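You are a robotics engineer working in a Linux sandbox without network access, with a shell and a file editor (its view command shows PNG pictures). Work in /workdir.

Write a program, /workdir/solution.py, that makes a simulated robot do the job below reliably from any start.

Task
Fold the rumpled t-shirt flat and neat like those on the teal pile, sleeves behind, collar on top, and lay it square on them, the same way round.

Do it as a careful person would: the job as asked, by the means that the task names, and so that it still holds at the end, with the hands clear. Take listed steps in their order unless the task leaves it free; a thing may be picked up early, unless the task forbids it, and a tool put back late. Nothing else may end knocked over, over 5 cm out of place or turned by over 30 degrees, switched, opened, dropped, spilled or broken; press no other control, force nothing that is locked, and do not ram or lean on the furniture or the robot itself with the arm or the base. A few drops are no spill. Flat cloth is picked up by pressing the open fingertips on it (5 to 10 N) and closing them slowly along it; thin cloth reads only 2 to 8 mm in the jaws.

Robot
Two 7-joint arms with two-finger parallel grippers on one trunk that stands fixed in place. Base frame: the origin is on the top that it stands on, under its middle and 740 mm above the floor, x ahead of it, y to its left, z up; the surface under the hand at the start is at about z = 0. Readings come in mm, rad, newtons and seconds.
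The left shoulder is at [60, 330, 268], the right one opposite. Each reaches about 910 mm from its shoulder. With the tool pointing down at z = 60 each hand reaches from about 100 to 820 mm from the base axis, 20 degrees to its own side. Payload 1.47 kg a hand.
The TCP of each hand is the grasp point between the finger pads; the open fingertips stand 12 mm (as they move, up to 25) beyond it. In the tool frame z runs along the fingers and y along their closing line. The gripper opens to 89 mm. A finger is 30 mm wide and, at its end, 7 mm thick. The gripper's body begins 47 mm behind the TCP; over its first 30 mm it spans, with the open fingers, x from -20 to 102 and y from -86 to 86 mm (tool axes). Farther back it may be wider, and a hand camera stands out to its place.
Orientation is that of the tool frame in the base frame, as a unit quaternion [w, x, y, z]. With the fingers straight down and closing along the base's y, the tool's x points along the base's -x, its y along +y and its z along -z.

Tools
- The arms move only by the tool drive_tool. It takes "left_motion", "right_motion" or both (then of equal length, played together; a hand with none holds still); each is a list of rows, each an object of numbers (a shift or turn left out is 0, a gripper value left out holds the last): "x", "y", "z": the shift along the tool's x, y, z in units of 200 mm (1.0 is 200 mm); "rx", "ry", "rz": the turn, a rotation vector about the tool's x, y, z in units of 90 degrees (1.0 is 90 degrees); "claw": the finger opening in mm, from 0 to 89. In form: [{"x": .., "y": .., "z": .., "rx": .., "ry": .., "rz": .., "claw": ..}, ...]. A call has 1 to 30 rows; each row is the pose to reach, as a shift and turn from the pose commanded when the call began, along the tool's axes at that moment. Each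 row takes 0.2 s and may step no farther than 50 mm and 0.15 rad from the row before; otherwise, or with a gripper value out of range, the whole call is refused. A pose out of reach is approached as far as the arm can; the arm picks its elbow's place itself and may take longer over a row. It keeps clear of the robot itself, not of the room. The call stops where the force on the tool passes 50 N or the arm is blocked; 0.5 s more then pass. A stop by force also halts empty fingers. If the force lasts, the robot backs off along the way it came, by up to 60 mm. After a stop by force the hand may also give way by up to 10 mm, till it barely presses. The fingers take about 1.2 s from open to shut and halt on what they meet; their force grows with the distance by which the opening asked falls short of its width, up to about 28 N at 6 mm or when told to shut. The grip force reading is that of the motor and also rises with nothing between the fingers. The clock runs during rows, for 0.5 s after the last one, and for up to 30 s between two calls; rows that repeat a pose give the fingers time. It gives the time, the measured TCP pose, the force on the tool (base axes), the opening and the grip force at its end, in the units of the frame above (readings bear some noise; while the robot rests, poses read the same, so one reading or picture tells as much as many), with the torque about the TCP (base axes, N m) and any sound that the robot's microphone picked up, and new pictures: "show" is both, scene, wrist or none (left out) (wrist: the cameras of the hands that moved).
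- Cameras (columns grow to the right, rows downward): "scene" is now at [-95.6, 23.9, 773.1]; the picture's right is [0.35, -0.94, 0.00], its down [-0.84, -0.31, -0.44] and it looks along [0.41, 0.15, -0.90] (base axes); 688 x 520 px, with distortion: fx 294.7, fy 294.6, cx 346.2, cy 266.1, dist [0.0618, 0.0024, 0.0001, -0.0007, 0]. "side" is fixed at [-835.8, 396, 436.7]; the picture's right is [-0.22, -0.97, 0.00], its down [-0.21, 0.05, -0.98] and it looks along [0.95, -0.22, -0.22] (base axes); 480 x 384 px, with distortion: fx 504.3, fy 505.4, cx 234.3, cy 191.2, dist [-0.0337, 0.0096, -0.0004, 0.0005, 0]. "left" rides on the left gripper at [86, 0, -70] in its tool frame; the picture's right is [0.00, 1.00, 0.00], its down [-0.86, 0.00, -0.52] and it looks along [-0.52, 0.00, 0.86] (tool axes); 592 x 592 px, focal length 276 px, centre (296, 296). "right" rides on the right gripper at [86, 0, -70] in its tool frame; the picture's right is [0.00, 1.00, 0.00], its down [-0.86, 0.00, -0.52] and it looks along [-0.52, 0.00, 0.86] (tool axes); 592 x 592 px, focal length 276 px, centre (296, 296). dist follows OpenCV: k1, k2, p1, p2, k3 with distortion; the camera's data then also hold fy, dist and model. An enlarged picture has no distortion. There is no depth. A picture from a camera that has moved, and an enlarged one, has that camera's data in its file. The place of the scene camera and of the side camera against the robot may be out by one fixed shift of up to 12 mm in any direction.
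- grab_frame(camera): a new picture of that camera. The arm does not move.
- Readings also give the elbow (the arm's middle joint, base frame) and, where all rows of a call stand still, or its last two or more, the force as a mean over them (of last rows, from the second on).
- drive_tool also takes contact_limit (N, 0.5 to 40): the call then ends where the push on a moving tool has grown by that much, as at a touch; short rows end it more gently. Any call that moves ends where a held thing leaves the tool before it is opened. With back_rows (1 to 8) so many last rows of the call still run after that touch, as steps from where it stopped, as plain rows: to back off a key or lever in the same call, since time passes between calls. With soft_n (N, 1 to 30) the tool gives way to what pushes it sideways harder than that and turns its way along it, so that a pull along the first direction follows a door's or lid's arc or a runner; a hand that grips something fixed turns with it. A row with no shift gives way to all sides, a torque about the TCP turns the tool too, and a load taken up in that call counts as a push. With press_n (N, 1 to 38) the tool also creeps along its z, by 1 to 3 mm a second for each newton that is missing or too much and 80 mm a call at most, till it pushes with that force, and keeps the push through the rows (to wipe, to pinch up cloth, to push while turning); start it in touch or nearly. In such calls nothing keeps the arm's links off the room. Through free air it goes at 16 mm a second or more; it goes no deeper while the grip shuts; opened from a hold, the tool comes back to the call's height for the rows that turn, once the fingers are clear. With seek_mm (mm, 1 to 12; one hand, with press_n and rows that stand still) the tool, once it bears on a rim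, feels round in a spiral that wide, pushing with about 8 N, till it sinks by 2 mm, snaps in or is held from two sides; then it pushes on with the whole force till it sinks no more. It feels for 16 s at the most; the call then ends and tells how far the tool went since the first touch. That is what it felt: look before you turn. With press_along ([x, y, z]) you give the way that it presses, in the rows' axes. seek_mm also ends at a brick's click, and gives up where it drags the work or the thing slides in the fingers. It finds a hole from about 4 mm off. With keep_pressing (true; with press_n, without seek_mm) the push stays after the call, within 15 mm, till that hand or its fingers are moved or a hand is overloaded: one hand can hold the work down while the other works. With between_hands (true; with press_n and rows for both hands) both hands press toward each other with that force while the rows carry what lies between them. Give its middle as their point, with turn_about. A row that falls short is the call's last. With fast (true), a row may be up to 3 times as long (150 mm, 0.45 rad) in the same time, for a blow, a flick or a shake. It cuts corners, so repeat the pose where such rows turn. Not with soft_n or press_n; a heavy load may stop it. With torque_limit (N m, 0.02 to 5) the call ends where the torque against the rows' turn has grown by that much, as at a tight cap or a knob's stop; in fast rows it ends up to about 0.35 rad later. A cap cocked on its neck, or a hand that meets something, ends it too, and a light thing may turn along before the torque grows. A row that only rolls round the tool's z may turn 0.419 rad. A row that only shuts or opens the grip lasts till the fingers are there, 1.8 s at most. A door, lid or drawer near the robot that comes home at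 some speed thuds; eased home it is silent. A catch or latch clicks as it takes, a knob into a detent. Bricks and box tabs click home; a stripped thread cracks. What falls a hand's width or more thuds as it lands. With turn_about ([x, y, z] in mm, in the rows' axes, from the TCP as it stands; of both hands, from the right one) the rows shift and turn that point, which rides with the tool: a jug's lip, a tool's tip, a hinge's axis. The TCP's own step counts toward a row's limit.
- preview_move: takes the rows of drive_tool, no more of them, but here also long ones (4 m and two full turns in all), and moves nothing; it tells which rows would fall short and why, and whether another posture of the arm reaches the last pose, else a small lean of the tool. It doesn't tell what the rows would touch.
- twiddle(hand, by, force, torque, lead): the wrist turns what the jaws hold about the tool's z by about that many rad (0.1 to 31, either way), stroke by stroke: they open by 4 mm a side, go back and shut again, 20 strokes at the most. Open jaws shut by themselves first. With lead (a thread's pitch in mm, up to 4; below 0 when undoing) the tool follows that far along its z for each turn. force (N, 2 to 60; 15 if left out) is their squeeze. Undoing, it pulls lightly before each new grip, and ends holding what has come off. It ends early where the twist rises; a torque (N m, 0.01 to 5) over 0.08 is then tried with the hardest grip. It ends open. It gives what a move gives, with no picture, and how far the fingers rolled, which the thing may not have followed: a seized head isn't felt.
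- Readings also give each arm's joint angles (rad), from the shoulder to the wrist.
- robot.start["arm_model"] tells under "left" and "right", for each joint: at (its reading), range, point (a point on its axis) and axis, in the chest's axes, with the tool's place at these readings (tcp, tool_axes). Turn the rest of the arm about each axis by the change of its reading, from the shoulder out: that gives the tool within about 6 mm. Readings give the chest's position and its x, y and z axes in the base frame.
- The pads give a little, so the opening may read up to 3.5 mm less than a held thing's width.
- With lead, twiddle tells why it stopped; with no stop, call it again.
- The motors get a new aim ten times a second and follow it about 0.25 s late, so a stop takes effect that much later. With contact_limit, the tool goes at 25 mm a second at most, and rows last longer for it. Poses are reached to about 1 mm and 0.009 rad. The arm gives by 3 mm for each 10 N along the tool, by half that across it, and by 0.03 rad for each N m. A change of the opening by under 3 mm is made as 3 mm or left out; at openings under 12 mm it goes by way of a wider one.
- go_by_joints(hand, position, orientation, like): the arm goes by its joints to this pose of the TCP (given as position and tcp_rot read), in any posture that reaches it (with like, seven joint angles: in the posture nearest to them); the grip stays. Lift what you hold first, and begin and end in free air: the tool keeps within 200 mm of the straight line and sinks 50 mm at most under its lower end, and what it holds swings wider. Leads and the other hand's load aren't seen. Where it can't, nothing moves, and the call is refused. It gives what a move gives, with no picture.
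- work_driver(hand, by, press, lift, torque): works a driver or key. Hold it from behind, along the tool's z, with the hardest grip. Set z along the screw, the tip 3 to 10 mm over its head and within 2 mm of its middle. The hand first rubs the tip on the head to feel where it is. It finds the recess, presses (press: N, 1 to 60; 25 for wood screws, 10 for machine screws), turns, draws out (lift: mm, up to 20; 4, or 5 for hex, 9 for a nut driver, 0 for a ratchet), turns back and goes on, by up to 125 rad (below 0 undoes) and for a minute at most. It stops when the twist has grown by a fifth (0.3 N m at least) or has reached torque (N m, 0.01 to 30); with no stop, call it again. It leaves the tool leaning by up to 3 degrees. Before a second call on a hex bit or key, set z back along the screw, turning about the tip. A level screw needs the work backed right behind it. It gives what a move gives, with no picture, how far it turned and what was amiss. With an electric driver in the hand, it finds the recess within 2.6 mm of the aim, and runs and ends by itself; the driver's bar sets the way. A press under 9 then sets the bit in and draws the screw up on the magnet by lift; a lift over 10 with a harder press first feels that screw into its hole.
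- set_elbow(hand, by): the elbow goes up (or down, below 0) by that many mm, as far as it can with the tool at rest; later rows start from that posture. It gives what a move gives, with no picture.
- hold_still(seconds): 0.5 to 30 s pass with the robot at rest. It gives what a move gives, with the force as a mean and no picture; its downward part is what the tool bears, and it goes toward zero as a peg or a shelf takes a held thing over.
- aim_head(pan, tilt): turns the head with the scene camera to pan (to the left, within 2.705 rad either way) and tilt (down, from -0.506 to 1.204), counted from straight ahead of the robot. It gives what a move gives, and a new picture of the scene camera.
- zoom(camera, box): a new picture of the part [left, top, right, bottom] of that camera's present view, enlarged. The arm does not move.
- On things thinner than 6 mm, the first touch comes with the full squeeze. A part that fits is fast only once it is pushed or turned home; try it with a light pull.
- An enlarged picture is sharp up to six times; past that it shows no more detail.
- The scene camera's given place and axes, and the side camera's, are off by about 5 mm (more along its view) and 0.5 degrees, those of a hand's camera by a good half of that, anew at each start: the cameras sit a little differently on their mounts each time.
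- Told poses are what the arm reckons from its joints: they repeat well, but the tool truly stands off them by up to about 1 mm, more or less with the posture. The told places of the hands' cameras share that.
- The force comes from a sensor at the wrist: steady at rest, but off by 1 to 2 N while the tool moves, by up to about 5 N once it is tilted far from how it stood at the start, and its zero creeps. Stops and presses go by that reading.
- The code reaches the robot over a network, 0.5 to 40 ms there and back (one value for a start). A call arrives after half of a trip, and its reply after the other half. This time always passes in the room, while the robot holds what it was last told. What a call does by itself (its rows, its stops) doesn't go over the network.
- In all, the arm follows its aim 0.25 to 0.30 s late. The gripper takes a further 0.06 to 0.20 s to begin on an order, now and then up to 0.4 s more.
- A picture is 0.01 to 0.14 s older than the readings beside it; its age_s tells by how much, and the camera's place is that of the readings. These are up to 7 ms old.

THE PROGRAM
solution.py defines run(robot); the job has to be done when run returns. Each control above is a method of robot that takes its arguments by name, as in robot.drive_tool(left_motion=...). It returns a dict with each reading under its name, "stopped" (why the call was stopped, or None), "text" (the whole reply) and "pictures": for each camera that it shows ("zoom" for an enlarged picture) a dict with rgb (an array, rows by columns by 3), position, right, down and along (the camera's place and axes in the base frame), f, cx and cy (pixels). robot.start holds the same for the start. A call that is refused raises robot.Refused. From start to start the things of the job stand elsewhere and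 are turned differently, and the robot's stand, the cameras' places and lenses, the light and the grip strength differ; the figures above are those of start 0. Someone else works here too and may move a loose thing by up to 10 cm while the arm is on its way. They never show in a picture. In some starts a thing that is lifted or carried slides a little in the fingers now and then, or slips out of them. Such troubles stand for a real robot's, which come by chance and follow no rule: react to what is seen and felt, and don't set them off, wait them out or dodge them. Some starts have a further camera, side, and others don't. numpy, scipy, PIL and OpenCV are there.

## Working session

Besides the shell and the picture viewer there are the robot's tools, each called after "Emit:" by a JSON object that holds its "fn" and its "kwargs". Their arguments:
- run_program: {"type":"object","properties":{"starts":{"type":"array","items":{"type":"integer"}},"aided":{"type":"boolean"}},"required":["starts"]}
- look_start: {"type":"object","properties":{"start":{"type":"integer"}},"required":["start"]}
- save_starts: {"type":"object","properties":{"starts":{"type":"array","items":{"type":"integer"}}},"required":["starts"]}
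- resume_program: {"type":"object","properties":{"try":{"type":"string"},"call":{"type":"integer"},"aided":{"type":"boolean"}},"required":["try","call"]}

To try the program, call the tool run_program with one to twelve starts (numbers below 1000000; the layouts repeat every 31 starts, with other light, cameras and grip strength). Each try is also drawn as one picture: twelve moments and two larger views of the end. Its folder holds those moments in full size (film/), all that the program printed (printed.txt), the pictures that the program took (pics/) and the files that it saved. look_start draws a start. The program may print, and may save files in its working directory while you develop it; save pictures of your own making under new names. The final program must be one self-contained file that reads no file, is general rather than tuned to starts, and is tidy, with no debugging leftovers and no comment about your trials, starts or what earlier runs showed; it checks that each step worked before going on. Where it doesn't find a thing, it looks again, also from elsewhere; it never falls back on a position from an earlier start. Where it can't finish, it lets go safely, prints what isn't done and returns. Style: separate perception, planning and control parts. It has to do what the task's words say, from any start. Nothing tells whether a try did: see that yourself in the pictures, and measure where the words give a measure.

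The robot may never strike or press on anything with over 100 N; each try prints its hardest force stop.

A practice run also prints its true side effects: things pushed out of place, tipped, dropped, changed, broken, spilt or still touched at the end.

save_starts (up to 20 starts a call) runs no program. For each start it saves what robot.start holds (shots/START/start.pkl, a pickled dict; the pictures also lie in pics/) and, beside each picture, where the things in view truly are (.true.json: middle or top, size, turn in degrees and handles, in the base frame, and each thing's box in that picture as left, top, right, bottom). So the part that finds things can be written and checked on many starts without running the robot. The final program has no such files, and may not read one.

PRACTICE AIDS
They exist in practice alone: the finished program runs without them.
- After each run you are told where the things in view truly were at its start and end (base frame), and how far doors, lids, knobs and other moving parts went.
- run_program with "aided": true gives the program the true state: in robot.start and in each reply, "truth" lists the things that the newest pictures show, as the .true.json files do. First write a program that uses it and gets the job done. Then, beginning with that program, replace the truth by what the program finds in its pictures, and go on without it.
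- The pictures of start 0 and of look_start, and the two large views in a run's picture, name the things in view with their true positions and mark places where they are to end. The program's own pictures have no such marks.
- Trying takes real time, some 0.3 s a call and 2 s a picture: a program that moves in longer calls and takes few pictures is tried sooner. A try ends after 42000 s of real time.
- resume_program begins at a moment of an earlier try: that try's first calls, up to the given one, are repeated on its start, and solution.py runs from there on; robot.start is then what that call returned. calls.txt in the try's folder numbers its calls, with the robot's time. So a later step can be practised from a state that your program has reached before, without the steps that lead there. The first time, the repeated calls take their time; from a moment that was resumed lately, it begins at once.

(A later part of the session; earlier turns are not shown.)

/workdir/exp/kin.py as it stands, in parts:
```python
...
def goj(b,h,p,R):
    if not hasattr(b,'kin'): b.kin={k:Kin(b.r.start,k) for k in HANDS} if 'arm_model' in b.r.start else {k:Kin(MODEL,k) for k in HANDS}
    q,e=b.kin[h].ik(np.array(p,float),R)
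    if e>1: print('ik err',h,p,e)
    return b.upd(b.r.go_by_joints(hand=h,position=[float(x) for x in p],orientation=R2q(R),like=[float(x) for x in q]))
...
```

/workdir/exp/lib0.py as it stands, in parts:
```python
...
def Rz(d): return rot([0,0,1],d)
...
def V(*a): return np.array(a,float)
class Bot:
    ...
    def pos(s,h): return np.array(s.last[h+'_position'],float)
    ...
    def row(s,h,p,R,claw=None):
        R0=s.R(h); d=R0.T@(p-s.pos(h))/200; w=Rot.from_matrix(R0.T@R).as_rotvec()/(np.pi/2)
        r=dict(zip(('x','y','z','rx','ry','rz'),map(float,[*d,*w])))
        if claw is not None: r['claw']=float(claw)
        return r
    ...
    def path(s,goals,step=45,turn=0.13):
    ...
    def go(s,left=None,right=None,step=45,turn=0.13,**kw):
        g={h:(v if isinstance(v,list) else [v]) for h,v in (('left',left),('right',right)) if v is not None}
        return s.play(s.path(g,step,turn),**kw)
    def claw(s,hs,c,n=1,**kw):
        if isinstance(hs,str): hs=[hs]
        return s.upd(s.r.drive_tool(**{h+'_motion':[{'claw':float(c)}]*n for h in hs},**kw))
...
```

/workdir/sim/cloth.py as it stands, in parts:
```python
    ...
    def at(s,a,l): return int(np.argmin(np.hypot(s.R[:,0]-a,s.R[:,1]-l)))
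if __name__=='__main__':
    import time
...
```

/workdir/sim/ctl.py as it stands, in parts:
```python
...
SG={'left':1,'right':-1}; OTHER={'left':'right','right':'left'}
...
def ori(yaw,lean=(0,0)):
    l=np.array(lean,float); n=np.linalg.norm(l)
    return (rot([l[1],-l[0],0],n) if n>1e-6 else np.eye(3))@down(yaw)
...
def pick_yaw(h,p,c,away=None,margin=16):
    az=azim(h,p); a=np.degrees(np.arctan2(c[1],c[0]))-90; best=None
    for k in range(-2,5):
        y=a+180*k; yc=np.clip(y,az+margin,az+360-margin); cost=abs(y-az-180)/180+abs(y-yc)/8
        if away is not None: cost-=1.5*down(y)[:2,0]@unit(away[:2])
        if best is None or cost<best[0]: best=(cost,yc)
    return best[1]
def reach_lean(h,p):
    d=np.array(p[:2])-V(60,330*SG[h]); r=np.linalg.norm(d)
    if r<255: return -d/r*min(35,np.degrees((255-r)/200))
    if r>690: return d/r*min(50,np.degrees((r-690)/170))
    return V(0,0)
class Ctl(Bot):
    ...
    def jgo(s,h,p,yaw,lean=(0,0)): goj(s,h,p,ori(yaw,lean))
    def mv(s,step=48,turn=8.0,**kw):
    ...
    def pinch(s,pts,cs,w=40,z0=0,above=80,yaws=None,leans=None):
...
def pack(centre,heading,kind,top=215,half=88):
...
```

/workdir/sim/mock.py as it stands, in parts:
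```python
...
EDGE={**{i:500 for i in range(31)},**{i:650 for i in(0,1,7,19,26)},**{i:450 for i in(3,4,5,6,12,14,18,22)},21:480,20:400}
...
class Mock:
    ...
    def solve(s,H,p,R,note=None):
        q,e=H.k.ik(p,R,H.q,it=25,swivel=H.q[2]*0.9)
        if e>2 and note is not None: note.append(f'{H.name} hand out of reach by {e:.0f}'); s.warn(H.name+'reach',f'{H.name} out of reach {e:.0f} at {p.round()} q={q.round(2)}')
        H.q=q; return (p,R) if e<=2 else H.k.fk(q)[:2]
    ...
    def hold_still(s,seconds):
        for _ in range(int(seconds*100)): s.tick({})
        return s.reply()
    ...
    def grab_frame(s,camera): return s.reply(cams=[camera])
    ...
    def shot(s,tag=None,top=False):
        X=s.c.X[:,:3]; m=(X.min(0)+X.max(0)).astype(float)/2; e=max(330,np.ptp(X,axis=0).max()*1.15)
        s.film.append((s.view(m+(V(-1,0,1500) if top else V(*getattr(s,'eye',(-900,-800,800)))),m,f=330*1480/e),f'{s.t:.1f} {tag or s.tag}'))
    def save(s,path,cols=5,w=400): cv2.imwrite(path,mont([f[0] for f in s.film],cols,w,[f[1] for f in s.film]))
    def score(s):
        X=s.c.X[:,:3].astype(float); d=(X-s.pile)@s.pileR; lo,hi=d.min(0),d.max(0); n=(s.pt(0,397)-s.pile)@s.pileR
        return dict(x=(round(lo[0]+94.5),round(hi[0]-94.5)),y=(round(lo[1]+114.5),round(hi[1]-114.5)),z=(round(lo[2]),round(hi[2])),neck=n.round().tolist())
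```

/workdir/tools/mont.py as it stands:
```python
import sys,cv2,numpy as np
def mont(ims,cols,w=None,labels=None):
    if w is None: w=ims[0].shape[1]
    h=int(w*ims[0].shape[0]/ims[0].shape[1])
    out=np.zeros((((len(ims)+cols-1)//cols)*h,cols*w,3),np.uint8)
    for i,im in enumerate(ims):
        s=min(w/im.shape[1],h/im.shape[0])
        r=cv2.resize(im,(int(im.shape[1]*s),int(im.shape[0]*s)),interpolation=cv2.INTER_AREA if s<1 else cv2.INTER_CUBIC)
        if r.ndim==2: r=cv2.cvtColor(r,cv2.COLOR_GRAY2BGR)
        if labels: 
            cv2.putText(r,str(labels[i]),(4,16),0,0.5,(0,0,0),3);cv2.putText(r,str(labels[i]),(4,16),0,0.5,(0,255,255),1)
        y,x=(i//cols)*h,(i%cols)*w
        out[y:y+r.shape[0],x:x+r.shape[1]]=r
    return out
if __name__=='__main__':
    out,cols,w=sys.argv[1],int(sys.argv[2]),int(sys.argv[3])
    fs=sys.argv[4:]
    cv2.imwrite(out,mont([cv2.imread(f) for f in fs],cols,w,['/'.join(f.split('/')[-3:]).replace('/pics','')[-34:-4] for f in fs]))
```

View /workdir/view/a.png

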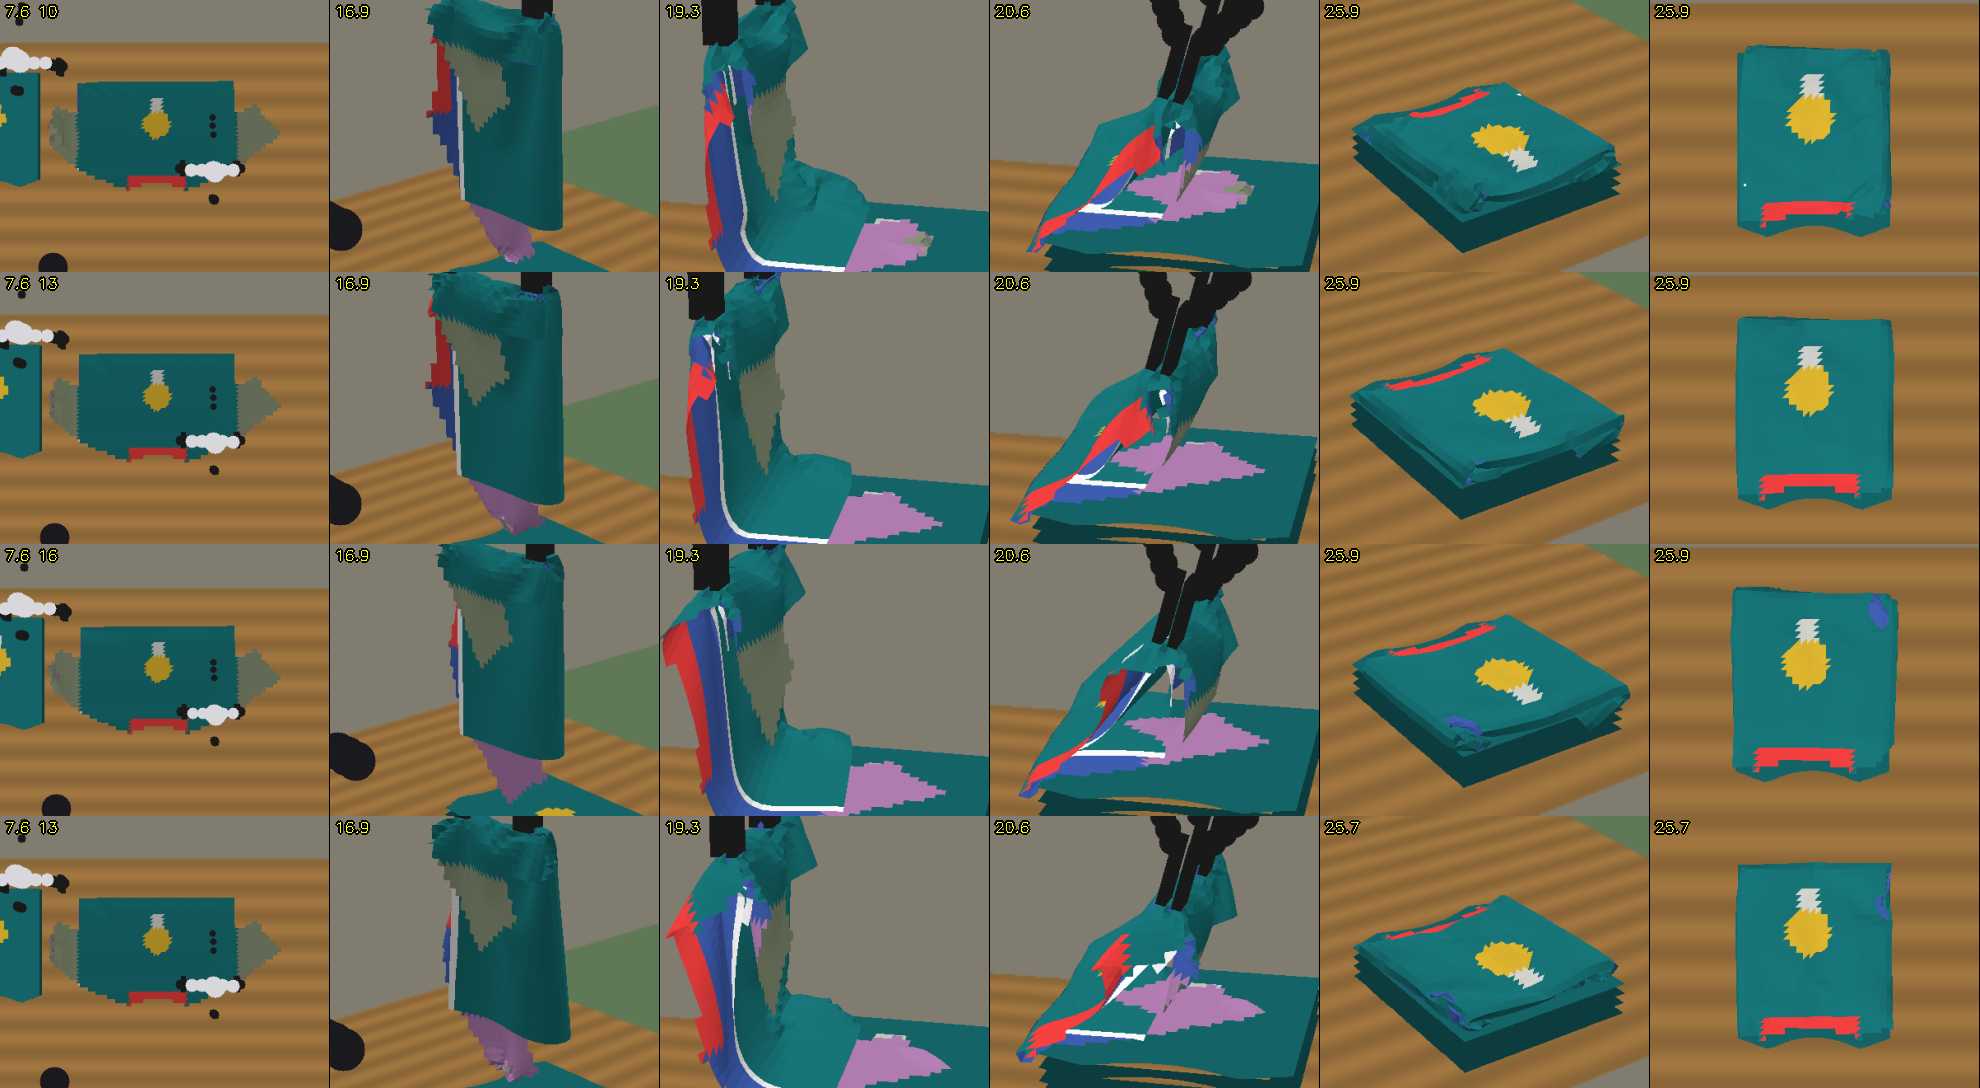

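```bash
cd /workdir/sim; cat > p0.py <<'E'
import json,os,numpy as np
from mock import EDGE
for L in range(31):
    tr=[]
    for c in ('scene','left','right','side'):
        f=f'/workdir/shots/{L}/pics/000_{c}.true.json'
        if os.path.exists(f): tr+=json.load(open(f))['things']
    pl=[t for t in tr if t['name'].startswith('folded')]; sh=[t for t in tr if t['name']=='teal t-shirt'][0]
    oth={t['name'] for t in tr}-{'teal t-shirt','folded teal t-shirt'}
    p=max(pl,key=lambda t:t['centre'][2]) if pl else None
    print(L,EDGE[L],p and (p['centre'],round(p['yaw'])),'shirt',sh['centre'][:2],oth or '')
E
python3 p0.py; cd ..; python3 tools/mont.py view/a.png 3 640 shots/{11,20,30,13,2,4}/pics/000_scene.png; grep -h -i -m3 "preview" -A3 runs/*/calls.txt | head; cat runs/002_start1/printed.txt | head -30
```

```text
0 650 ([239.0, -53.0, 31.0], -84) shirt [209.0, 155.0] 
1 650 ([290.0, -231.0, 31.0], -88) shirt [169.0, -30.0] 
2 500 ([318.0, 348.0, 31.0], 90) shirt [298.0, 14.0] 
3 450 ([270.0, 149.0, 31.0], 98) shirt [175.0, -67.0] 
4 450 ([285.0, 296.0, 31.0], 84) shirt [231.0, -17.0] 
5 450 ([205.0, 143.0, 31.0], 77) shirt [285.0, -142.0] 
6 450 ([206.0, 101.0, 31.0], 111) shirt [296.0, -199.0] 
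7 650 ([268.0, -238.0, 31.0], -71) shirt [213.0, 123.0] 
8 500 ([229.0, 81.0, 31.0], 65) shirt [344.0, -280.0] 
9 500 ([202.0, 82.0, 31.0], 84) shirt [317.0, -289.0] 
10 500 ([185.0, 136.0, 31.0], 93) shirt [306.0, -203.0] 
11 500 ([195.0, 499.0, 31.0], 84) shirt [319.0, 130.0] 
12 450 ([249.0, 135.0, 31.0], 62) shirt [271.0, -248.0] 
13 500 ([264.0, 410.0, 31.0], 108) shirt [269.0, 97.0] 
14 450 ([226.0, 59.0, 31.0], 69) shirt [283.0, -231.0] 
15 500 ([229.0, 46.0, 31.0], 114) shirt [267.0, -299.0] 
16 500 ([259.0, 118.0, 31.0], 120) shirt [334.0, -86.0] 
17 500 ([283.0, 148.0, 31.0], 68) shirt [252.0, -140.0] 
18 450 ([231.0, 139.0, 31.0], 74) shirt [250.0, -252.0] 
19 650 ([275.0, -250.0, 31.0], -84) shirt [209.0, 2.0] 
20 400 None shirt [124.0, 135.0] 
21 480 ([225.0, 112.0, 31.0], 93) shirt [257.0, -120.0] 
22 450 ([285.0, 154.0, 31.0], 88) shirt [196.0, -64.0] 
23 500 ([226.0, 33.0, 31.0], 86) shirt [282.0, -309.0] 
24 500 ([205.0, 105.0, 31.0], 80) shirt [303.0, -200.0] 
25 500 ([272.0, 210.0, 31.0], 120) shirt [339.0, -126.0] 
26 650 ([242.0, -106.0, 31.0], -85) shirt [215.0, 167.0] 
27 500 ([248.0, 76.0, 31.0], 63) shirt [338.0, -203.0] 
28 500 ([328.0, 222.0, 31.0], 89) shirt [242.0, 7.0] 
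29 500 ([240.0, 135.0, 31.0], 103) shirt [257.0, -202.0] 
30 500 ([265.0, 497.0, 31.0], 121) shirt [296.0, 214.0] cat: runs/002_start1/printed.txt: No such file or directory
```

View /workdir/view/a.png

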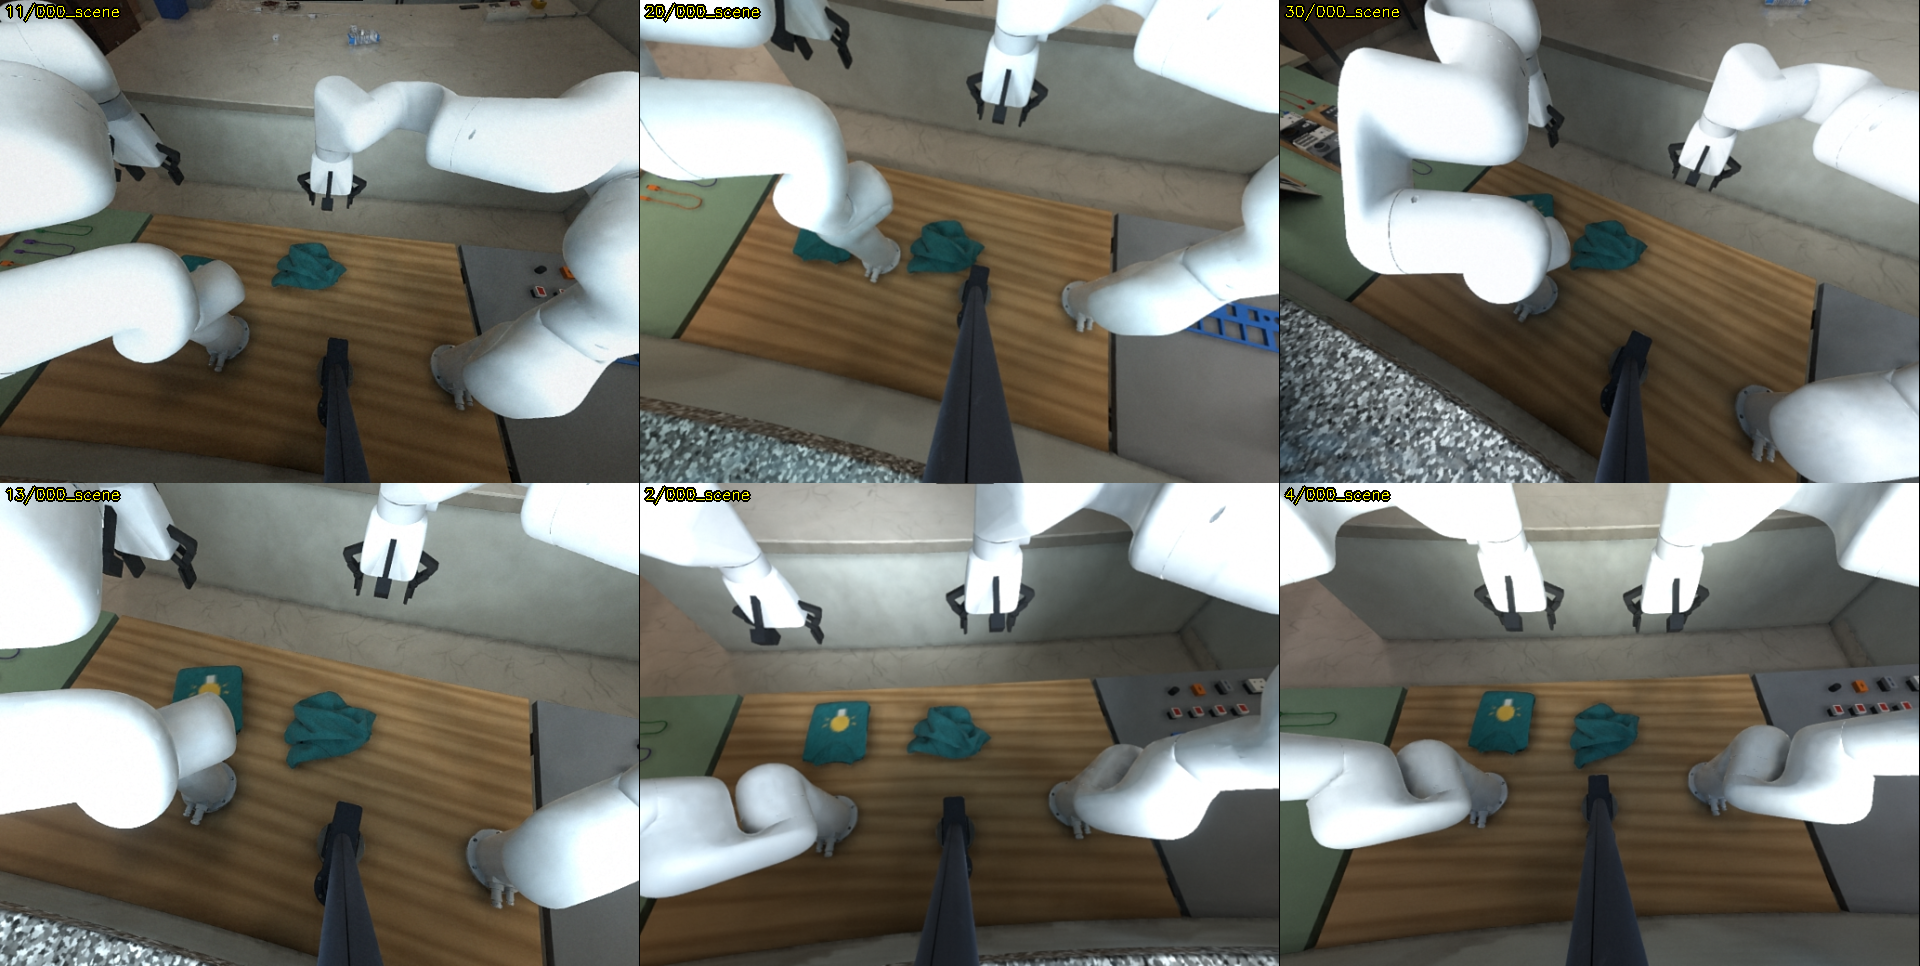

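```bash
cd /workdir/sim; cat > s4.py <<'E'
import sys,time; from mock import *; from ctl import *
film=[]
for lg,w,l in((10,45,294),(13,45,294),(16,45,294),(13,80,294)):
    a=95
    m=Mock(25,state=pack((310,-200),180,'half',top=222),lg=lg); m.pile=V(320,130,0); m.pileR=Rz(90); b=Ctl(m); m.still=0; m.hold_still(1); m.warn=lambda *a:None
    b.jgo('left',V(420,400,300),180); b.jgo('right',V(300,-300,200),180); h='right'
    P={h:min(m.pt(-a,l),m.pt(a,l),key=lambda p:p[1])}
    b.pinch(P,{h:V(0,1)},w=w,yaws={h:180}); print(b.last['right_opening'])
    X=b.pos(h)[0]+10; yc=130; z0=42+24
    def W(v,z,**k): b.mv(**{h:dict(p=V(X,yc-v,z0+z),**k)})
    b.mv(**{h:dict(p=V(X,-150,250))}); W(100,385,lean=(0,0)); m.hold_still(1); m.eye=(900,-800,400); m.shot(f'{lg} {w}')
    W(75,360); W(-108,185); m.eye=(-900,-200,300); m.shot(); W(0,105,lean=(0,15)); m.shot(); W(100,8,lean=(0,35)); m.shot()
    b.claw([h],25); b.mv(**{h:dict(p=b.pos(h)-b.R(h)[:,2]*70)}); b.mv(**{h:dict(p=b.pos(h)+V(0,-150,100))})
    m.eye=(900,-600,600); m.shot(); m.shot('',True); print(m.score()); film+=m.film
m.film=film; m.save('/workdir/view/a.png',6,330)
E
time python3 s4.py
```

```text
7.4
{'x': (-12, 11), 'y': (33, -28), 'z': (28, 100), 'neck': [16.0, 58.0, 44.0]}
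7.4
{'x': (-5, 5), 'y': (26, -5), 'z': (39, 112), 'neck': [12.0, 86.0, 44.0]}
7.3
{'x': (-4, -4), 'y': (22, -8), 'z': (44, 94), 'neck': [-3.0, 99.0, 52.0]}
7.9
{'x': (-22, 3), 'y': (33, -5), 'z': (31, 87), 'neck': [-9.0, 103.0, 48.0]}
real	0m41.959s
user	0m42.078s
sys	0m0.100s
```

View /workdir/view/a.png

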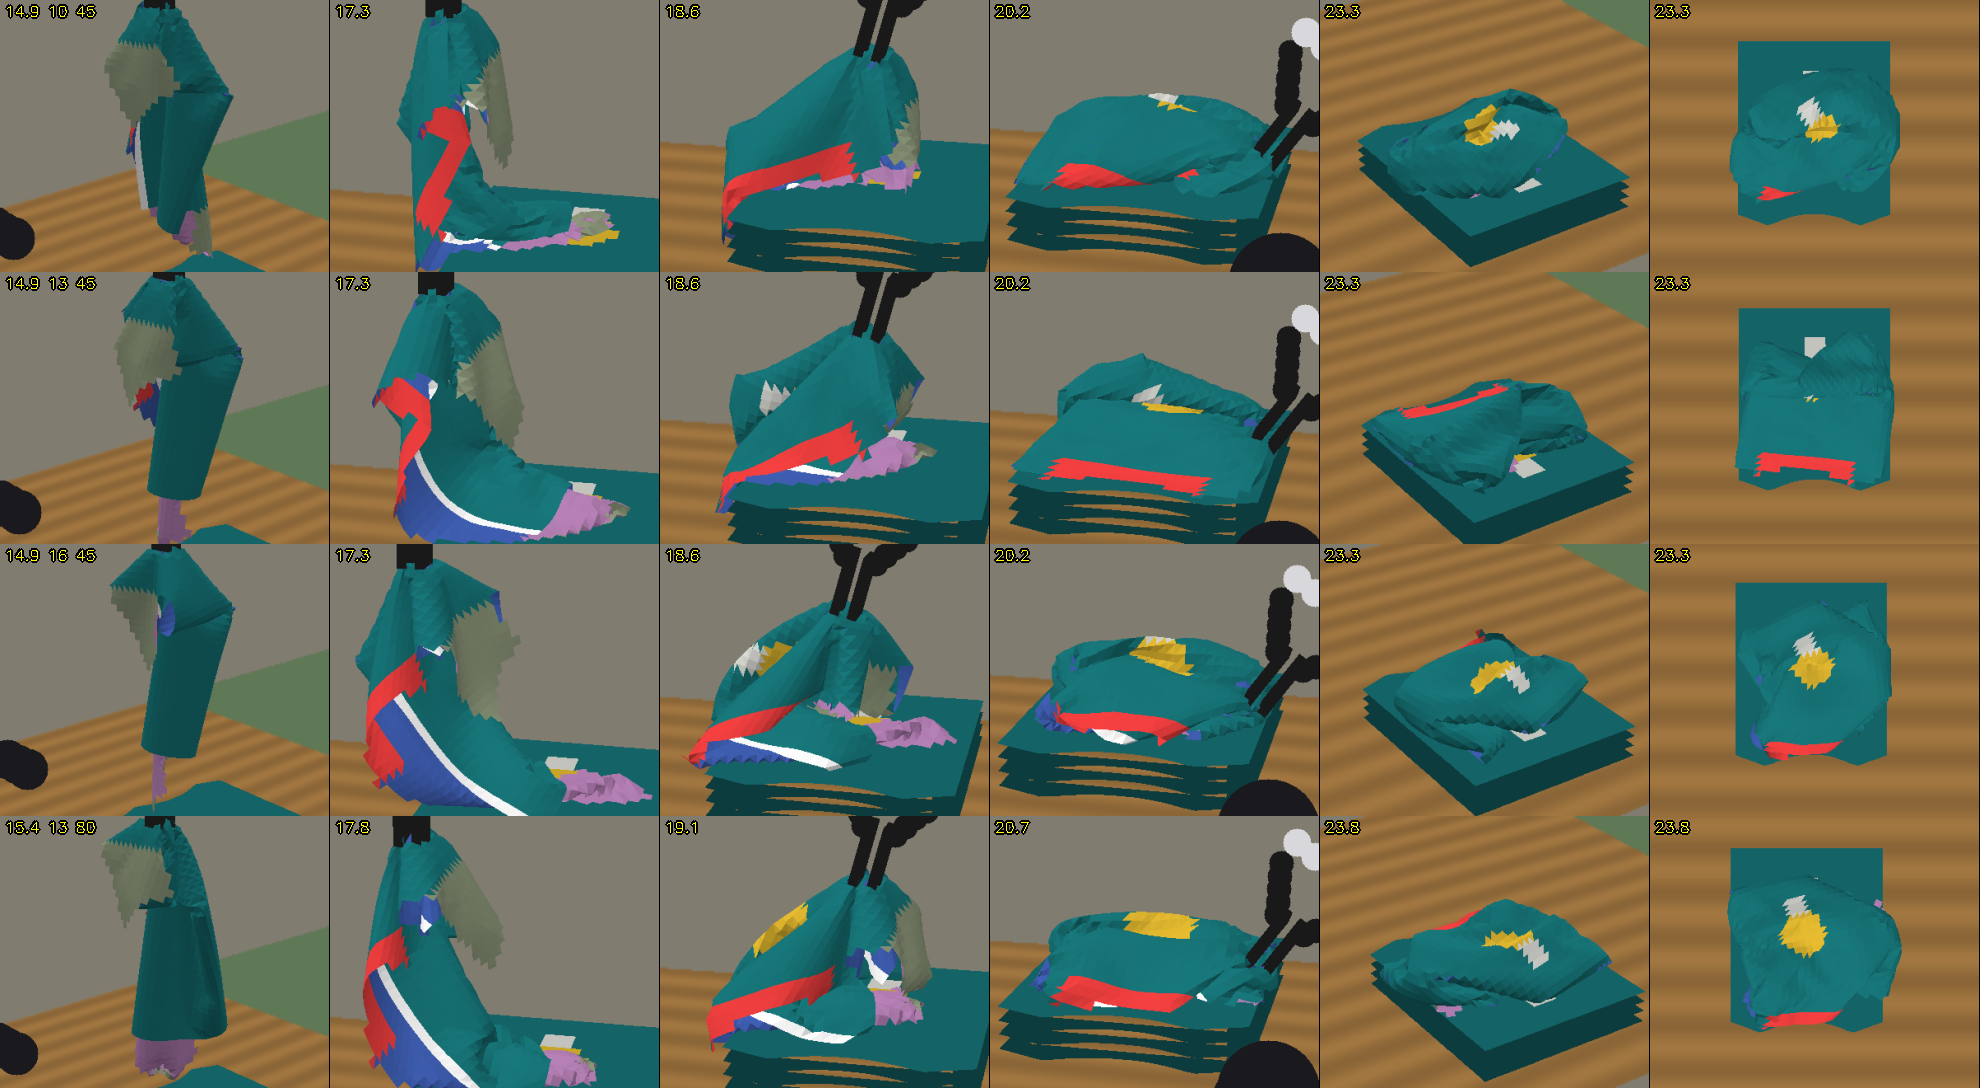

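```bash
mkdir -p /workdir/dev; cd /workdir/dev; cat > arm.py <<'E'
import numpy as np, cv2
HANDS=('left','right'); SIDE={'left':1,'right':-1}; OTHER={'left':'right','right':'left'}
def vec(*a): return np.array(a,float)
def unit(v): v=np.asarray(v,float); return v/np.maximum(np.linalg.norm(v,axis=-1,keepdims=True),1e-9)
def skew(a): return np.array([[0,-a[2],a[1]],[a[2],0,-a[0]],[-a[1],a[0],0]])
def turn(axis,deg): return cv2.Rodrigues(unit(axis)*np.radians(deg))[0]
DOWN=np.diag([-1.,1.,-1.])
def tool(yaw,roll=0,pitch=0): return turn([0,0,1],yaw)@DOWN@turn([1,0,0],roll)@turn([0,1,0],pitch)
class Arm:
    def __init__(s,start,h):
        m=start['arm_model'][h]; o=np.array(start['chest position'],float); s.hand=h
        s.at=np.array(m['at']); s.lim=np.array(m['range']); s.pt=np.array(m['point'])+o; s.ax=unit(m['axis']); s.tcp=np.array(m['tcp'])+o
        u,_,vt=np.linalg.svd(np.array(m['tool_axes'],float).T); s.R0=u@vt; s.K=[skew(a) for a in s.ax]; s.sh=s.pt[0]
    def fk(s,q):
        n=len(q); R=np.broadcast_to(np.eye(3),(n,3,3)); t=np.zeros((n,3)); P=[]; A=[]
        for i,K in enumerate(s.K):
            p=R@s.pt[i]+t; P.append(p); A.append(R@s.ax[i]); a=(q[:,i]-s.at[i])[:,None,None]
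            R=R@(np.eye(3)+np.sin(a)*K+(1-np.cos(a))*(K@K)); t=p-R@s.pt[i]
        return R@s.tcp+t,R@s.R0,np.stack(P,1),np.stack(A,1)
    def ik(s,p,R,q=None,it=25,swivel=0):
        if q is None:
            d=p-R[:,:,2]*200-s.sh; az=np.arctan2(d[:,1],d[:,0]); q=np.tile([0,-.2,0,1.9,0,1.4,0],(len(p),1)); q[:,0]=az*np.sign(s.ax[0][2])
            _,R1,_,A=s.fk(q); x=R[:,:,0]; q[:,6]=np.arctan2((np.cross(R1[:,:,0],x)*A[:,6]).sum(1),(R1[:,:,0]*x).sum(1))
        for _ in range(it):
            p1,R1,P,A=s.fk(q); w=0.5*np.cross(R1,R,axis=1).sum(2)
            e=np.concatenate([(p-p1)/300,w,0.03*(swivel-q[:,2:3])],1)
            J=np.concatenate([np.cross(A,p1[:,None]-P)/300,A,np.broadcast_to(0.03*np.eye(7)[2][:,None],(len(q),7,1))],2)
            dq=np.linalg.solve(J@J.transpose(0,2,1)+1e-4*np.eye(7),J@e[...,None])[...,0]
            q=np.clip(q+dq*np.minimum(1,0.4/(np.abs(dq).max(1,keepdims=True)+1e-9)),s.lim[:,0]+.04,s.lim[:,1]-.04)
        p1,R1=s.fk(q)[:2]
        return q,np.linalg.norm(p-p1,axis=1)+200*np.linalg.norm(R-R1,axis=(1,2))
    NAMES=['col']*4+['sh']*2+['up']*4+['elb']*2+['fore']*5+['wr']*2+['l6']*3+['grip']*3+['cam','cam','bump','fin','fin','tip']
    RAD=np.array([60]*4+[50]*2+[52]*4+[48]*2+[45]*5+[40]*2+[40]*3+[42,28,28,20,16,20,18,18,16.])
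    def balls(s,q,w=10):
        p,R,P,A=s.fk(q); S=P[:,0]; W=P[:,4]; T=lambda *a:p+R@vec(*a)
        B=[S*[1,1,f] for f in(.15,.4,.65,.9)]+[S+A[:,1]*k for k in(-35,35)]+[S+(P[:,2]-S)*f for f in(.25,.5,.75,1)]+[P[:,3]+A[:,3]*k for k in(-35,35)]
        B+=[W+A[:,4]*d for d in(300,240,180,120,60)]+[W+A[:,5]*k for k in(-30,30)]+[T(0,0,-z) for z in(247,200,155)]
        B+=[T(0,0,-110),T(0,25,-75),T(0,-25,-75),T(86,0,-85),T(55,0,-110),T(-45,0,-120),T(0,w/2+14,-28),T(0,-w/2-14,-28),T(0,0,5)]
        return np.stack(B,1)
POLE=np.array([vec(-150*f,0,780*f) for f in np.linspace(0,.9,14)]+[vec(x,0,70) for x in(25,50,75)])
def own_gap(arm,B):
    r=arm.RAD
    g=(np.linalg.norm(B[:,6:,None]-POLE,axis=3)-r[6:,None]-27).min((1,2))
    g=np.minimum(g,(np.linalg.norm(B[:,17:,None]-B[:,None,:8],axis=3)-r[17:,None]-r[:8]).min((1,2)))
    return np.minimum(g,(B[:,:-3,2]-r[:-3])[:,4:].min(1)-30)
def pair_gap(B1,B2):
    r=Arm.RAD; a=B1.reshape(-1,3); b=B2.reshape(-1,3)
    d=np.sqrt(np.maximum((a*a).sum(1)[:,None]+(b*b).sum(1)-2*a@b.T,0)).reshape(len(B1),len(r),len(B2),len(r))
    return (d-r[None,:,None,None]-r).min((1,3))
E
cat > feas.py <<'E'
import sys,pickle,json,os,time; from arm import *
sys.path.append('/workdir/sim'); from mock import EDGE
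st=pickle.load(open('/workdir/shots/0/start.pkl','rb')); ARM={h:Arm(st,h) for h in HANDS}
def pile(L):
    tr=[]
    for c in ('scene','left','right','side'):
        f=f'/workdir/shots/{L}/pics/000_{c}.true.json'
        if os.path.exists(f): tr+=json.load(open(f))['things']
    pl=[t for t in tr if t['name'].startswith('folded')]
    p=max(pl,key=lambda t:t['centre'][2]) if pl else dict(centre=[130,500,31],yaw=90)
    return vec(*p['centre'][:2],0),p['yaw']
KEYS=[(90,375),(-108,185),(0,105),(100,8)]
def plan(c,yaw,collar_hand,side,rolls=range(-60,61,15),pitches=(-15,0,15),us=(60,-78)):
    u=turn([0,0,1],yaw)[:,1]; v=vec(-u[1],u[0],0); v*=np.sign(v[1])*side
    C=[(r,p) for r in rolls for p in pitches]; D={}
    for h in HANDS:
        for flip in(0,180):
            y=np.degrees(np.arctan2(u[1],u[0])); y+=180*(u[0]>0)+flip
            R=np.array([tool(y,*k) for k in C]*len(KEYS)); P=np.repeat([c+u*us[h!=collar_hand]+v*a+vec(0,0,42+z) for a,z in KEYS],len(C),0)-R[:,:,2]*22
            q,e=ARM[h].ik(P,R); B=ARM[h].balls(q); g=np.where(e<1,own_gap(ARM[h],B),-200); g=np.where(B[:,6:17,0].min(1)<-95,np.minimum(g,-50),g)
            D[h,flip]=(B.reshape(len(KEYS),len(C),-1,3),g.reshape(len(KEYS),-1))
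    best=None
    for fl in(0,180):
        for fr in(0,180):
            out=[]
            for k in range(len(KEYS)):
                (B1,g1),(B2,g2)=D['left',fl],D['right',fr]; G=np.minimum(pair_gap(B1[k],B2[k]),np.minimum(g1[k][:,None],g2[k]))
                pen=np.array([abs(r)*.1+abs(p)*.4 for r,p in C]); i,j=np.unravel_index(np.argmax(np.minimum(G,45)-pen[:,None]-pen),G.shape); out.append((round(G[i,j]),C[i],C[j]))
            sc=min(o[0] for o in out)
            if best is None or sc>best[0]: best=(sc,fl,fr,out)
    return best
if __name__=='__main__':
  for L in range(31):
    c,yaw=pile(L); t=time.time(); res={(ch,sd):plan(c,yaw,ch,sd) for ch in HANDS for sd in(1,-1)}; b=max(res,key=lambda k:res[k][0])
    print(L,c[:2],round(yaw),{k[0][0]+'LR'[k[1]<0]:v[0] for k,v in res.items()},res[b][1:])
E
time python3 feas.py
```

```text
0 [239. -53.] -84 {'lL': 19, 'lR': 13, 'rL': 44, 'rR': 11} (180, 0, [(48, (0, 0), (30, 0)), (48, (30, 0), (0, 0)), (47, (0, 0), (30, 0)), (44, (15, 0), (-15, -15))])
1 [ 290. -231.] -88 {'lL': 5, 'lR': 18, 'rL': 18, 'rR': 9} (0, 0, [(48, (-30, 0), (30, 0)), (47, (0, -15), (-60, 0)), (57, (0, 0), (-45, 15)), (18, (-45, 0), (15, -15))])
2 [318. 348.] 90 {'lL': 30, 'lR': 48, 'rL': 9, 'rR': 44} (180, 0, [(48, (-15, 0), (45, 0)), (90, (15, 0), (45, 0)), (53, (30, 0), (15, 0)), (55, (-15, 0), (0, -15))])
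3 [270. 149.] 98 {'lL': 48, 'lR': 48, 'rL': 41, 'rR': 26} (180, 0, [(48, (-15, 0), (45, 0)), (48, (0, 0), (30, 0)), (48, (0, 0), (30, 0)), (55, (-15, 0), (0, -15))])
4 [285. 296.] 84 {'lL': 48, 'lR': 48, 'rL': 34, 'rR': 38} (180, 0, [(102, (30, 0), (45, 0)), (69, (-60, 0), (0, 0)), (54, (-60, 0), (0, 0)), (48, (15, 0), (15, 0))])
5 [205. 143.] 77 {'lL': 43, 'lR': 34, 'rL': 28, 'rR': 23} (0, 0, [(64, (-60, 0), (15, 0)), (48, (0, 0), (-60, 0)), (48, (30, 0), (-30, 0)), (43, (45, 0), (-15, 0))])
6 [206. 101.] 111 {'lL': 43, 'lR': 43, 'rL': 28, 'rR': 8} (0, 0, [(48, (-45, 0), (15, 0)), (48, (-45, 0), (15, 0)), (48, (-15, 0), (45, 0)), (43, (45, 0), (-15, 0))])
7 [ 268. -238.] -71 {'lL': 17, 'lR': 12, 'rL': 10, 'rR': 9} (0, 0, [(48, (-60, 0), (0, 0)), (48, (-30, 0), (30, 0)), (48, (15, 0), (-45, 0)), (17, (30, 0), (-15, 0))])
8 [229.  81.] 65 {'lL': 48, 'lR': 16, 'rL': 48, 'rR': 17} (0, 0, [(48, (0, 0), (60, 0)), (48, (0, 0), (-60, 0)), (48, (0, 0), (-60, 0)), (48, (30, 0), (-30, 0))])
9 [202.  82.] 84 {'lL': 48, 'lR': 16, 'rL': 33, 'rR': 12} (180, 0, [(48, (0, 0), (30, 0)), (48, (0, 0), (30, 0)), (48, (0, 0), (30, 0)), (64, (-30, 0), (-30, 0))])
10 [185. 136.] 93 {'lL': 43, 'lR': 19, 'rL': 19, 'rR': 18} (0, 0, [(48, (0, 0), (60, 0)), (48, (-30, 0), (30, 0)), (48, (30, 0), (-30, 0)), (43, (45, 0), (-15, 0))])
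11 [195. 499.] 84 {'lL': -200, 'lR': -200, 'rL': -200, 'rR': -200} (0, 0, [(-200, (0, 0), (0, 0)), (29, (-60, 0), (15, 0)), (60, (-15, 0), (45, -15)), (-200, (0, 0), (0, 0))])
12 [249. 135.] 62 {'lL': 43, 'lR': 32, 'rL': 43, 'rR': 35} (0, 0, [(48, (-45, 0), (15, 0)), (48, (-15, 0), (45, 0)), (48, (15, 0), (-45, 0)), (43, (45, 0), (-15, 0))])
13 [264. 410.] 108 {'lL': -200, 'lR': 47, 'rL': 3, 'rR': 22} (180, 0, [(48, (-30, 0), (60, 0)), (64, (15, 0), (60, 15)), (51, (60, 0), (30, 0)), (47, (-30, 0), (30, -15))])
14 [226.  59.] 69 {'lL': 48, 'lR': 13, 'rL': 48, 'rR': 12} (0, 0, [(48, (0, 0), (60, 0)), (48, (-60, 0), (0, 0)), (48, (0, 0), (-60, 0)), (48, (30, 0), (-30, 0))])
15 [229.  46.] 114 {'lL': 48, 'lR': 34, 'rL': 25, 'rR': 3} (180, 180, [(48, (15, 0), (-45, 0)), (48, (0, 0), (-60, 0)), (48, (-15, 0), (45, 0)), (52, (-15, 0), (30, 15))])
16 [259. 118.] 120 {'lL': 43, 'lR': 48, 'rL': 22, 'rR': 25} (180, 0, [(48, (0, 0), (30, 0)), (72, (-15, 0), (60, 0)), (48, (15, 0), (15, 0)), (55, (15, 0), (0, -15))])
17 [283. 148.] 68 {'lL': 48, 'lR': 46, 'rL': 43, 'rR': 43} (180, 0, [(48, (-15, 0), (45, 0)), (48, (0, 0), (30, 0)), (55, (-30, 0), (-15, 0)), (48, (30, 0), (0, 0))])
18 [231. 139.] 74 {'lL': 43, 'lR': 35, 'rL': 39, 'rR': 32} (0, 0, [(64, (-60, 0), (15, 0)), (48, (0, 0), (-60, 0)), (48, (30, 0), (-30, 0)), (43, (45, 0), (-15, 0))])
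19 [ 275. -250.] -84 {'lL': 16, 'lR': 18, 'rL': 13, 'rR': 9} (0, 0, [(48, (-30, 0), (30, 0)), (42, (0, -15), (-45, 0)), (41, (0, 0), (60, 0)), (18, (-45, 0), (15, -15))])
20 [130. 500.] 90 {'lL': -200, 'lR': -200, 'rL': -200, 'rR': -200} (0, 0, [(-200, (0, 0), (0, 0)), (2, (-60, 0), (15, 0)), (40, (-15, 0), (45, -15)), (-200, (0, 0), (0, 0))])
21 [225. 112.] 93 {'lL': 46, 'lR': 41, 'rL': 18, 'rR': 16} (180, 0, [(48, (0, 0), (30, 0)), (48, (0, 0), (30, 0)), (46, (0, 0), (30, 0)), (55, (-15, 0), (0, -15))])
22 [285. 154.] 88 {'lL': 48, 'lR': 48, 'rL': 37, 'rR': 35} (180, 0, [(48, (-15, 0), (45, 0)), (48, (0, 0), (30, 0)), (48, (0, 0), (30, 0)), (50, (-15, 0), (0, -15))])
23 [226.  33.] 86 {'lL': 48, 'lR': 18, 'rL': 43, 'rR': 8} (180, 0, [(48, (0, 0), (30, 0)), (48, (15, 0), (15, 0)), (48, (15, 0), (15, 0)), (64, (-30, 0), (-30, 0))])
24 [205. 105.] 80 {'lL': 48, 'lR': 19, 'rL': 33, 'rR': 18} (180, 0, [(48, (0, 0), (30, 0)), (48, (0, 0), (30, 0)), (48, (0, 0), (30, 0)), (59, (-30, 0), (-30, 0))])
25 [272. 210.] 120 {'lL': 46, 'lR': 47, 'rL': 30, 'rR': 41} (180, 0, [(48, (0, 0), (30, 0)), (47, (-30, 0), (30, -15)), (52, (-45, 0), (-15, 0)), (64, (-30, 0), (-30, 0))])
26 [ 242. -106.] -85 {'lL': 11, 'lR': 31, 'rL': 31, 'rR': 8} (0, 180, [(48, (-45, 0), (15, 0)), (47, (0, 0), (0, -15)), (47, (0, -15), (0, 0)), (31, (0, -15), (15, 0))])
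27 [248.  76.] 63 {'lL': 48, 'lR': 17, 'rL': 48, 'rR': 18} (0, 0, [(48, (0, 0), (60, 0)), (48, (0, 0), (-60, 0)), (48, (0, 0), (-60, 0)), (48, (30, 0), (-30, 0))])
28 [328. 222.] 89 {'lL': 48, 'lR': 48, 'rL': 43, 'rR': 44} (180, 0, [(103, (45, 0), (30, 0)), (48, (0, 0), (30, 0)), (77, (-60, 0), (0, 0)), (57, (30, 0), (15, 0))])
29 [240. 135.] 103 {'lL': 48, 'lR': 48, 'rL': 30, 'rR': 18} (180, 0, [(48, (-15, 0), (45, 0)), (48, (0, 0), (30, 0)), (48, (0, 0), (30, 0)), (55, (-15, 0), (0, -15))])
30 [265. 497.] 121 {'lL': -200, 'lR': -200, 'rL': -200, 'rR': 9} (0, 180, [(76, (-30, 0), (-45, 0)), (9, (45, 0), (-60, -15)), (18, (0, 0), (-45, -15)), (41, (45, -15), (-15, 0))])
real	0m29.354s
user	0m51.353s
sys	0m5.246s
```

```bash
cd /workdir; mkdir -p old; mv cmd/00*.py old/; echo 0 > cmd/IDLE; cat > cmd/001.py <<'E'
import sys,pickle; sys.path[:0]=['/workdir/sim','/workdir/dev']
exec(open('/workdir/sim/ctl.py').read(),globals())
import arm as A
b=Ctl(robot); rng=np.random.default_rng(START); REC=[]; ARM={h:A.Arm(robot.start,h) for h in HANDS}
def gaps():
    B={h:ARM[h].balls(np.array([b.last[h+'_joint angles']]),b.last[h+'_opening']) for h in HANDS}
    return [round(float(x)) for x in(A.pair_gap(B['left'],B['right'])[0,0],A.own_gap(ARM['left'],B['left'])[0],A.own_gap(ARM['right'],B['right'])[0])]
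def rec(tag,goal=None):
    l={k:v for k,v in b.last.items() if k not in('pictures','truth','arm_model')}; REC.append((tag,goal,l)); pickle.dump(REC,open('rec.pkl','wb'))
    print(tag,'t',l['t'],round(time.time()-b.t0),'gaps',gaps(),'q3',[l[h+'_joint angles'][2] for h in HANDS],'short',goal and {h:round(np.linalg.norm(b.pos(h)-goal[h][0])) for h in goal},[x[:260] for x in l['text'].split('\n') if ':' not in x[:22] or 'stop' in x or 'reach' in x])
def home():
    for h in HANDS:
        try: b.jgo(h,V(400,SG[h]*330,330),180)
        except robot.Refused as e: print('refused',h,e)
def piles(tag):
    t=robot.grab_frame(camera='left').get('truth') or []
    print(tag,[(x['centre'],x.get('yaw')) for x in t if x['name'].startswith('folded')],'F',b.last['left_contact_force'],'t',b.last['t'],round(time.time()-b.t0))
home(); b.claw(HANDS,10)
if START in(11,20,30):
    c={11:V(195,499,0),20:V(130,500,0),30:V(265,497,0)}[START]; yaw={11:84,20:90,30:121}[START]
    b.jgo('left',V(c[0]+130,c[1],330),180)
    t=[x for x in robot.grab_frame(camera='left')['truth'] if x['name'].startswith('folded')]; print(t)
    if t: c=V(*t[0]['centre'][:2],0); yaw=t[0]['yaw']
    u=Rz(yaw)[:,1]; v=V(u[1],-u[0],0)
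    def push(d,half,dist):
        global c
        h='left'; p0=c-d*(half+30); p1=c-d*(half+15-dist); y=pick_yaw(h,p0,V(-d[1],d[0])); l0,l1=reach_lean(h,p0),reach_lean(h,p1)
        def at(p,l): return p+V(0,0,8+.8*np.linalg.norm(l))-ori(y,l)[:,2]*12
        b.mv(left=[dict(p=at(p0,l0)+V(0,0,110),yaw=y,lean=l0,claw=89),dict(p=at(p0,l0),step=30)]); rec('down')
        b.mv(left=dict(p=at(p1,l1),lean=l1,step=15)); rec('pushed'); print('F',b.last['left_contact_force'])
        b.mv(left=[dict(p=at(p1,l1)-d*15),dict(p=at(p1,l1)+V(0,0,150))]); c=c+d*dist; print('expect',c); b.mv(left=dict(p=c+V(60,0,300),yaw=180,lean=(0,0))); piles('after')
    push(-u,114.5,130); push(-v,94.5,150); push(v,94.5,150); push(u,114.5,130)
elif START in(5,7,13,1):
    import feas
    c,yaw=feas.pile(START); u=A.turn([0,0,1],yaw)[:,1]
    for ch,side in(('left',1),('left',-1),('right',1),('right',-1)):
        sc,fl,fr,out=feas.plan(c,yaw,ch,side); print('PLAN',ch,side,sc,fl,fr,out)
        if sc<-50: continue
        v=V(-u[1],u[0],0); v*=np.sign(v[1])*side; y=np.degrees(np.arctan2(u[1],u[0]))+180*(u[0]>0); G=[]
        for (a,z),o in zip(feas.KEYS,out):
            g={}
            for h,f,k in(('left',fl,o[1]),('right',fr,o[2])):
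                R=A.tool(y+f,*k); g[h]=(c+u*(60,-78)[h!=ch]+v*a+V(0,0,42+max(z,25))-R[:,2]*22,R)
            G.append(g)
        try:
            home()
            for h in HANDS: goj(b,h,*G[0][h])
            rec('k0',G[0])
            r=robot.preview_move(**{h+'_motion':[b.row(h,*g[h]) for g in G[1:]] for h in HANDS}); print('PREVIEW',list(r),r['text'][:900])
            for g in G[1:]: b.go(**g); rec('k',g)
            b.go(**G[2]); b.go(**G[1]); b.go(**G[0])
        except robot.Refused as e: print('refused',e)
else:
    for k in range(14):
        try:
            home(); h=HANDS[k%2]; o=OTHER[h]; kind=('arm','arm','arm','base','pole')[(k+START)%5]; w=float(rng.choice([5,45])); b.claw(HANDS,w)
            R=A.tool(180+rng.choice([0,0,90,-90]),rng.uniform(-40,40),rng.uniform(-10,10))
            if kind=='arm':
                p=V(rng.uniform(250,400),rng.uniform(-120,120),rng.uniform(130,350)); goj(b,o,p,A.tool(180+rng.choice([0,0,90,-90]),rng.uniform(-30,30),0))
                p=p+V(rng.uniform(-130,130),-SG[h]*30,rng.uniform(-10,10)); p0=p+V(0,SG[h]*300,0); p0[0]=max(p0[0],320)
            elif kind=='base':
                a=np.radians(rng.uniform(-75,0))*SG[h]; d=V(np.cos(a),np.sin(a),0); p0=V(60,330*SG[h],rng.uniform(120,400))+d*330; p=p0-d*240
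            else: p0=V(300,rng.uniform(-60,60),rng.uniform(110,300)); p=p0-V(260,0,0)
            goj(b,h,p0,R); g={h:(p,R)}
            r=robot.preview_move(**{h+'_motion':[b.row(h,p0+(p-p0)*f,R) for f in np.linspace(.1,1,10)]}); print('PREVIEW',r['text'][:500])
            b.go(step=25,**g); rec(kind+' '+h,g); b.go(**{h:(p0,R)})
        except robot.Refused as e: print('refused',e)
E
python3 - <<'E'
compile(open('/workdir/cmd/001.py').read(),'x','exec')
E
```

```text
(no output)
```

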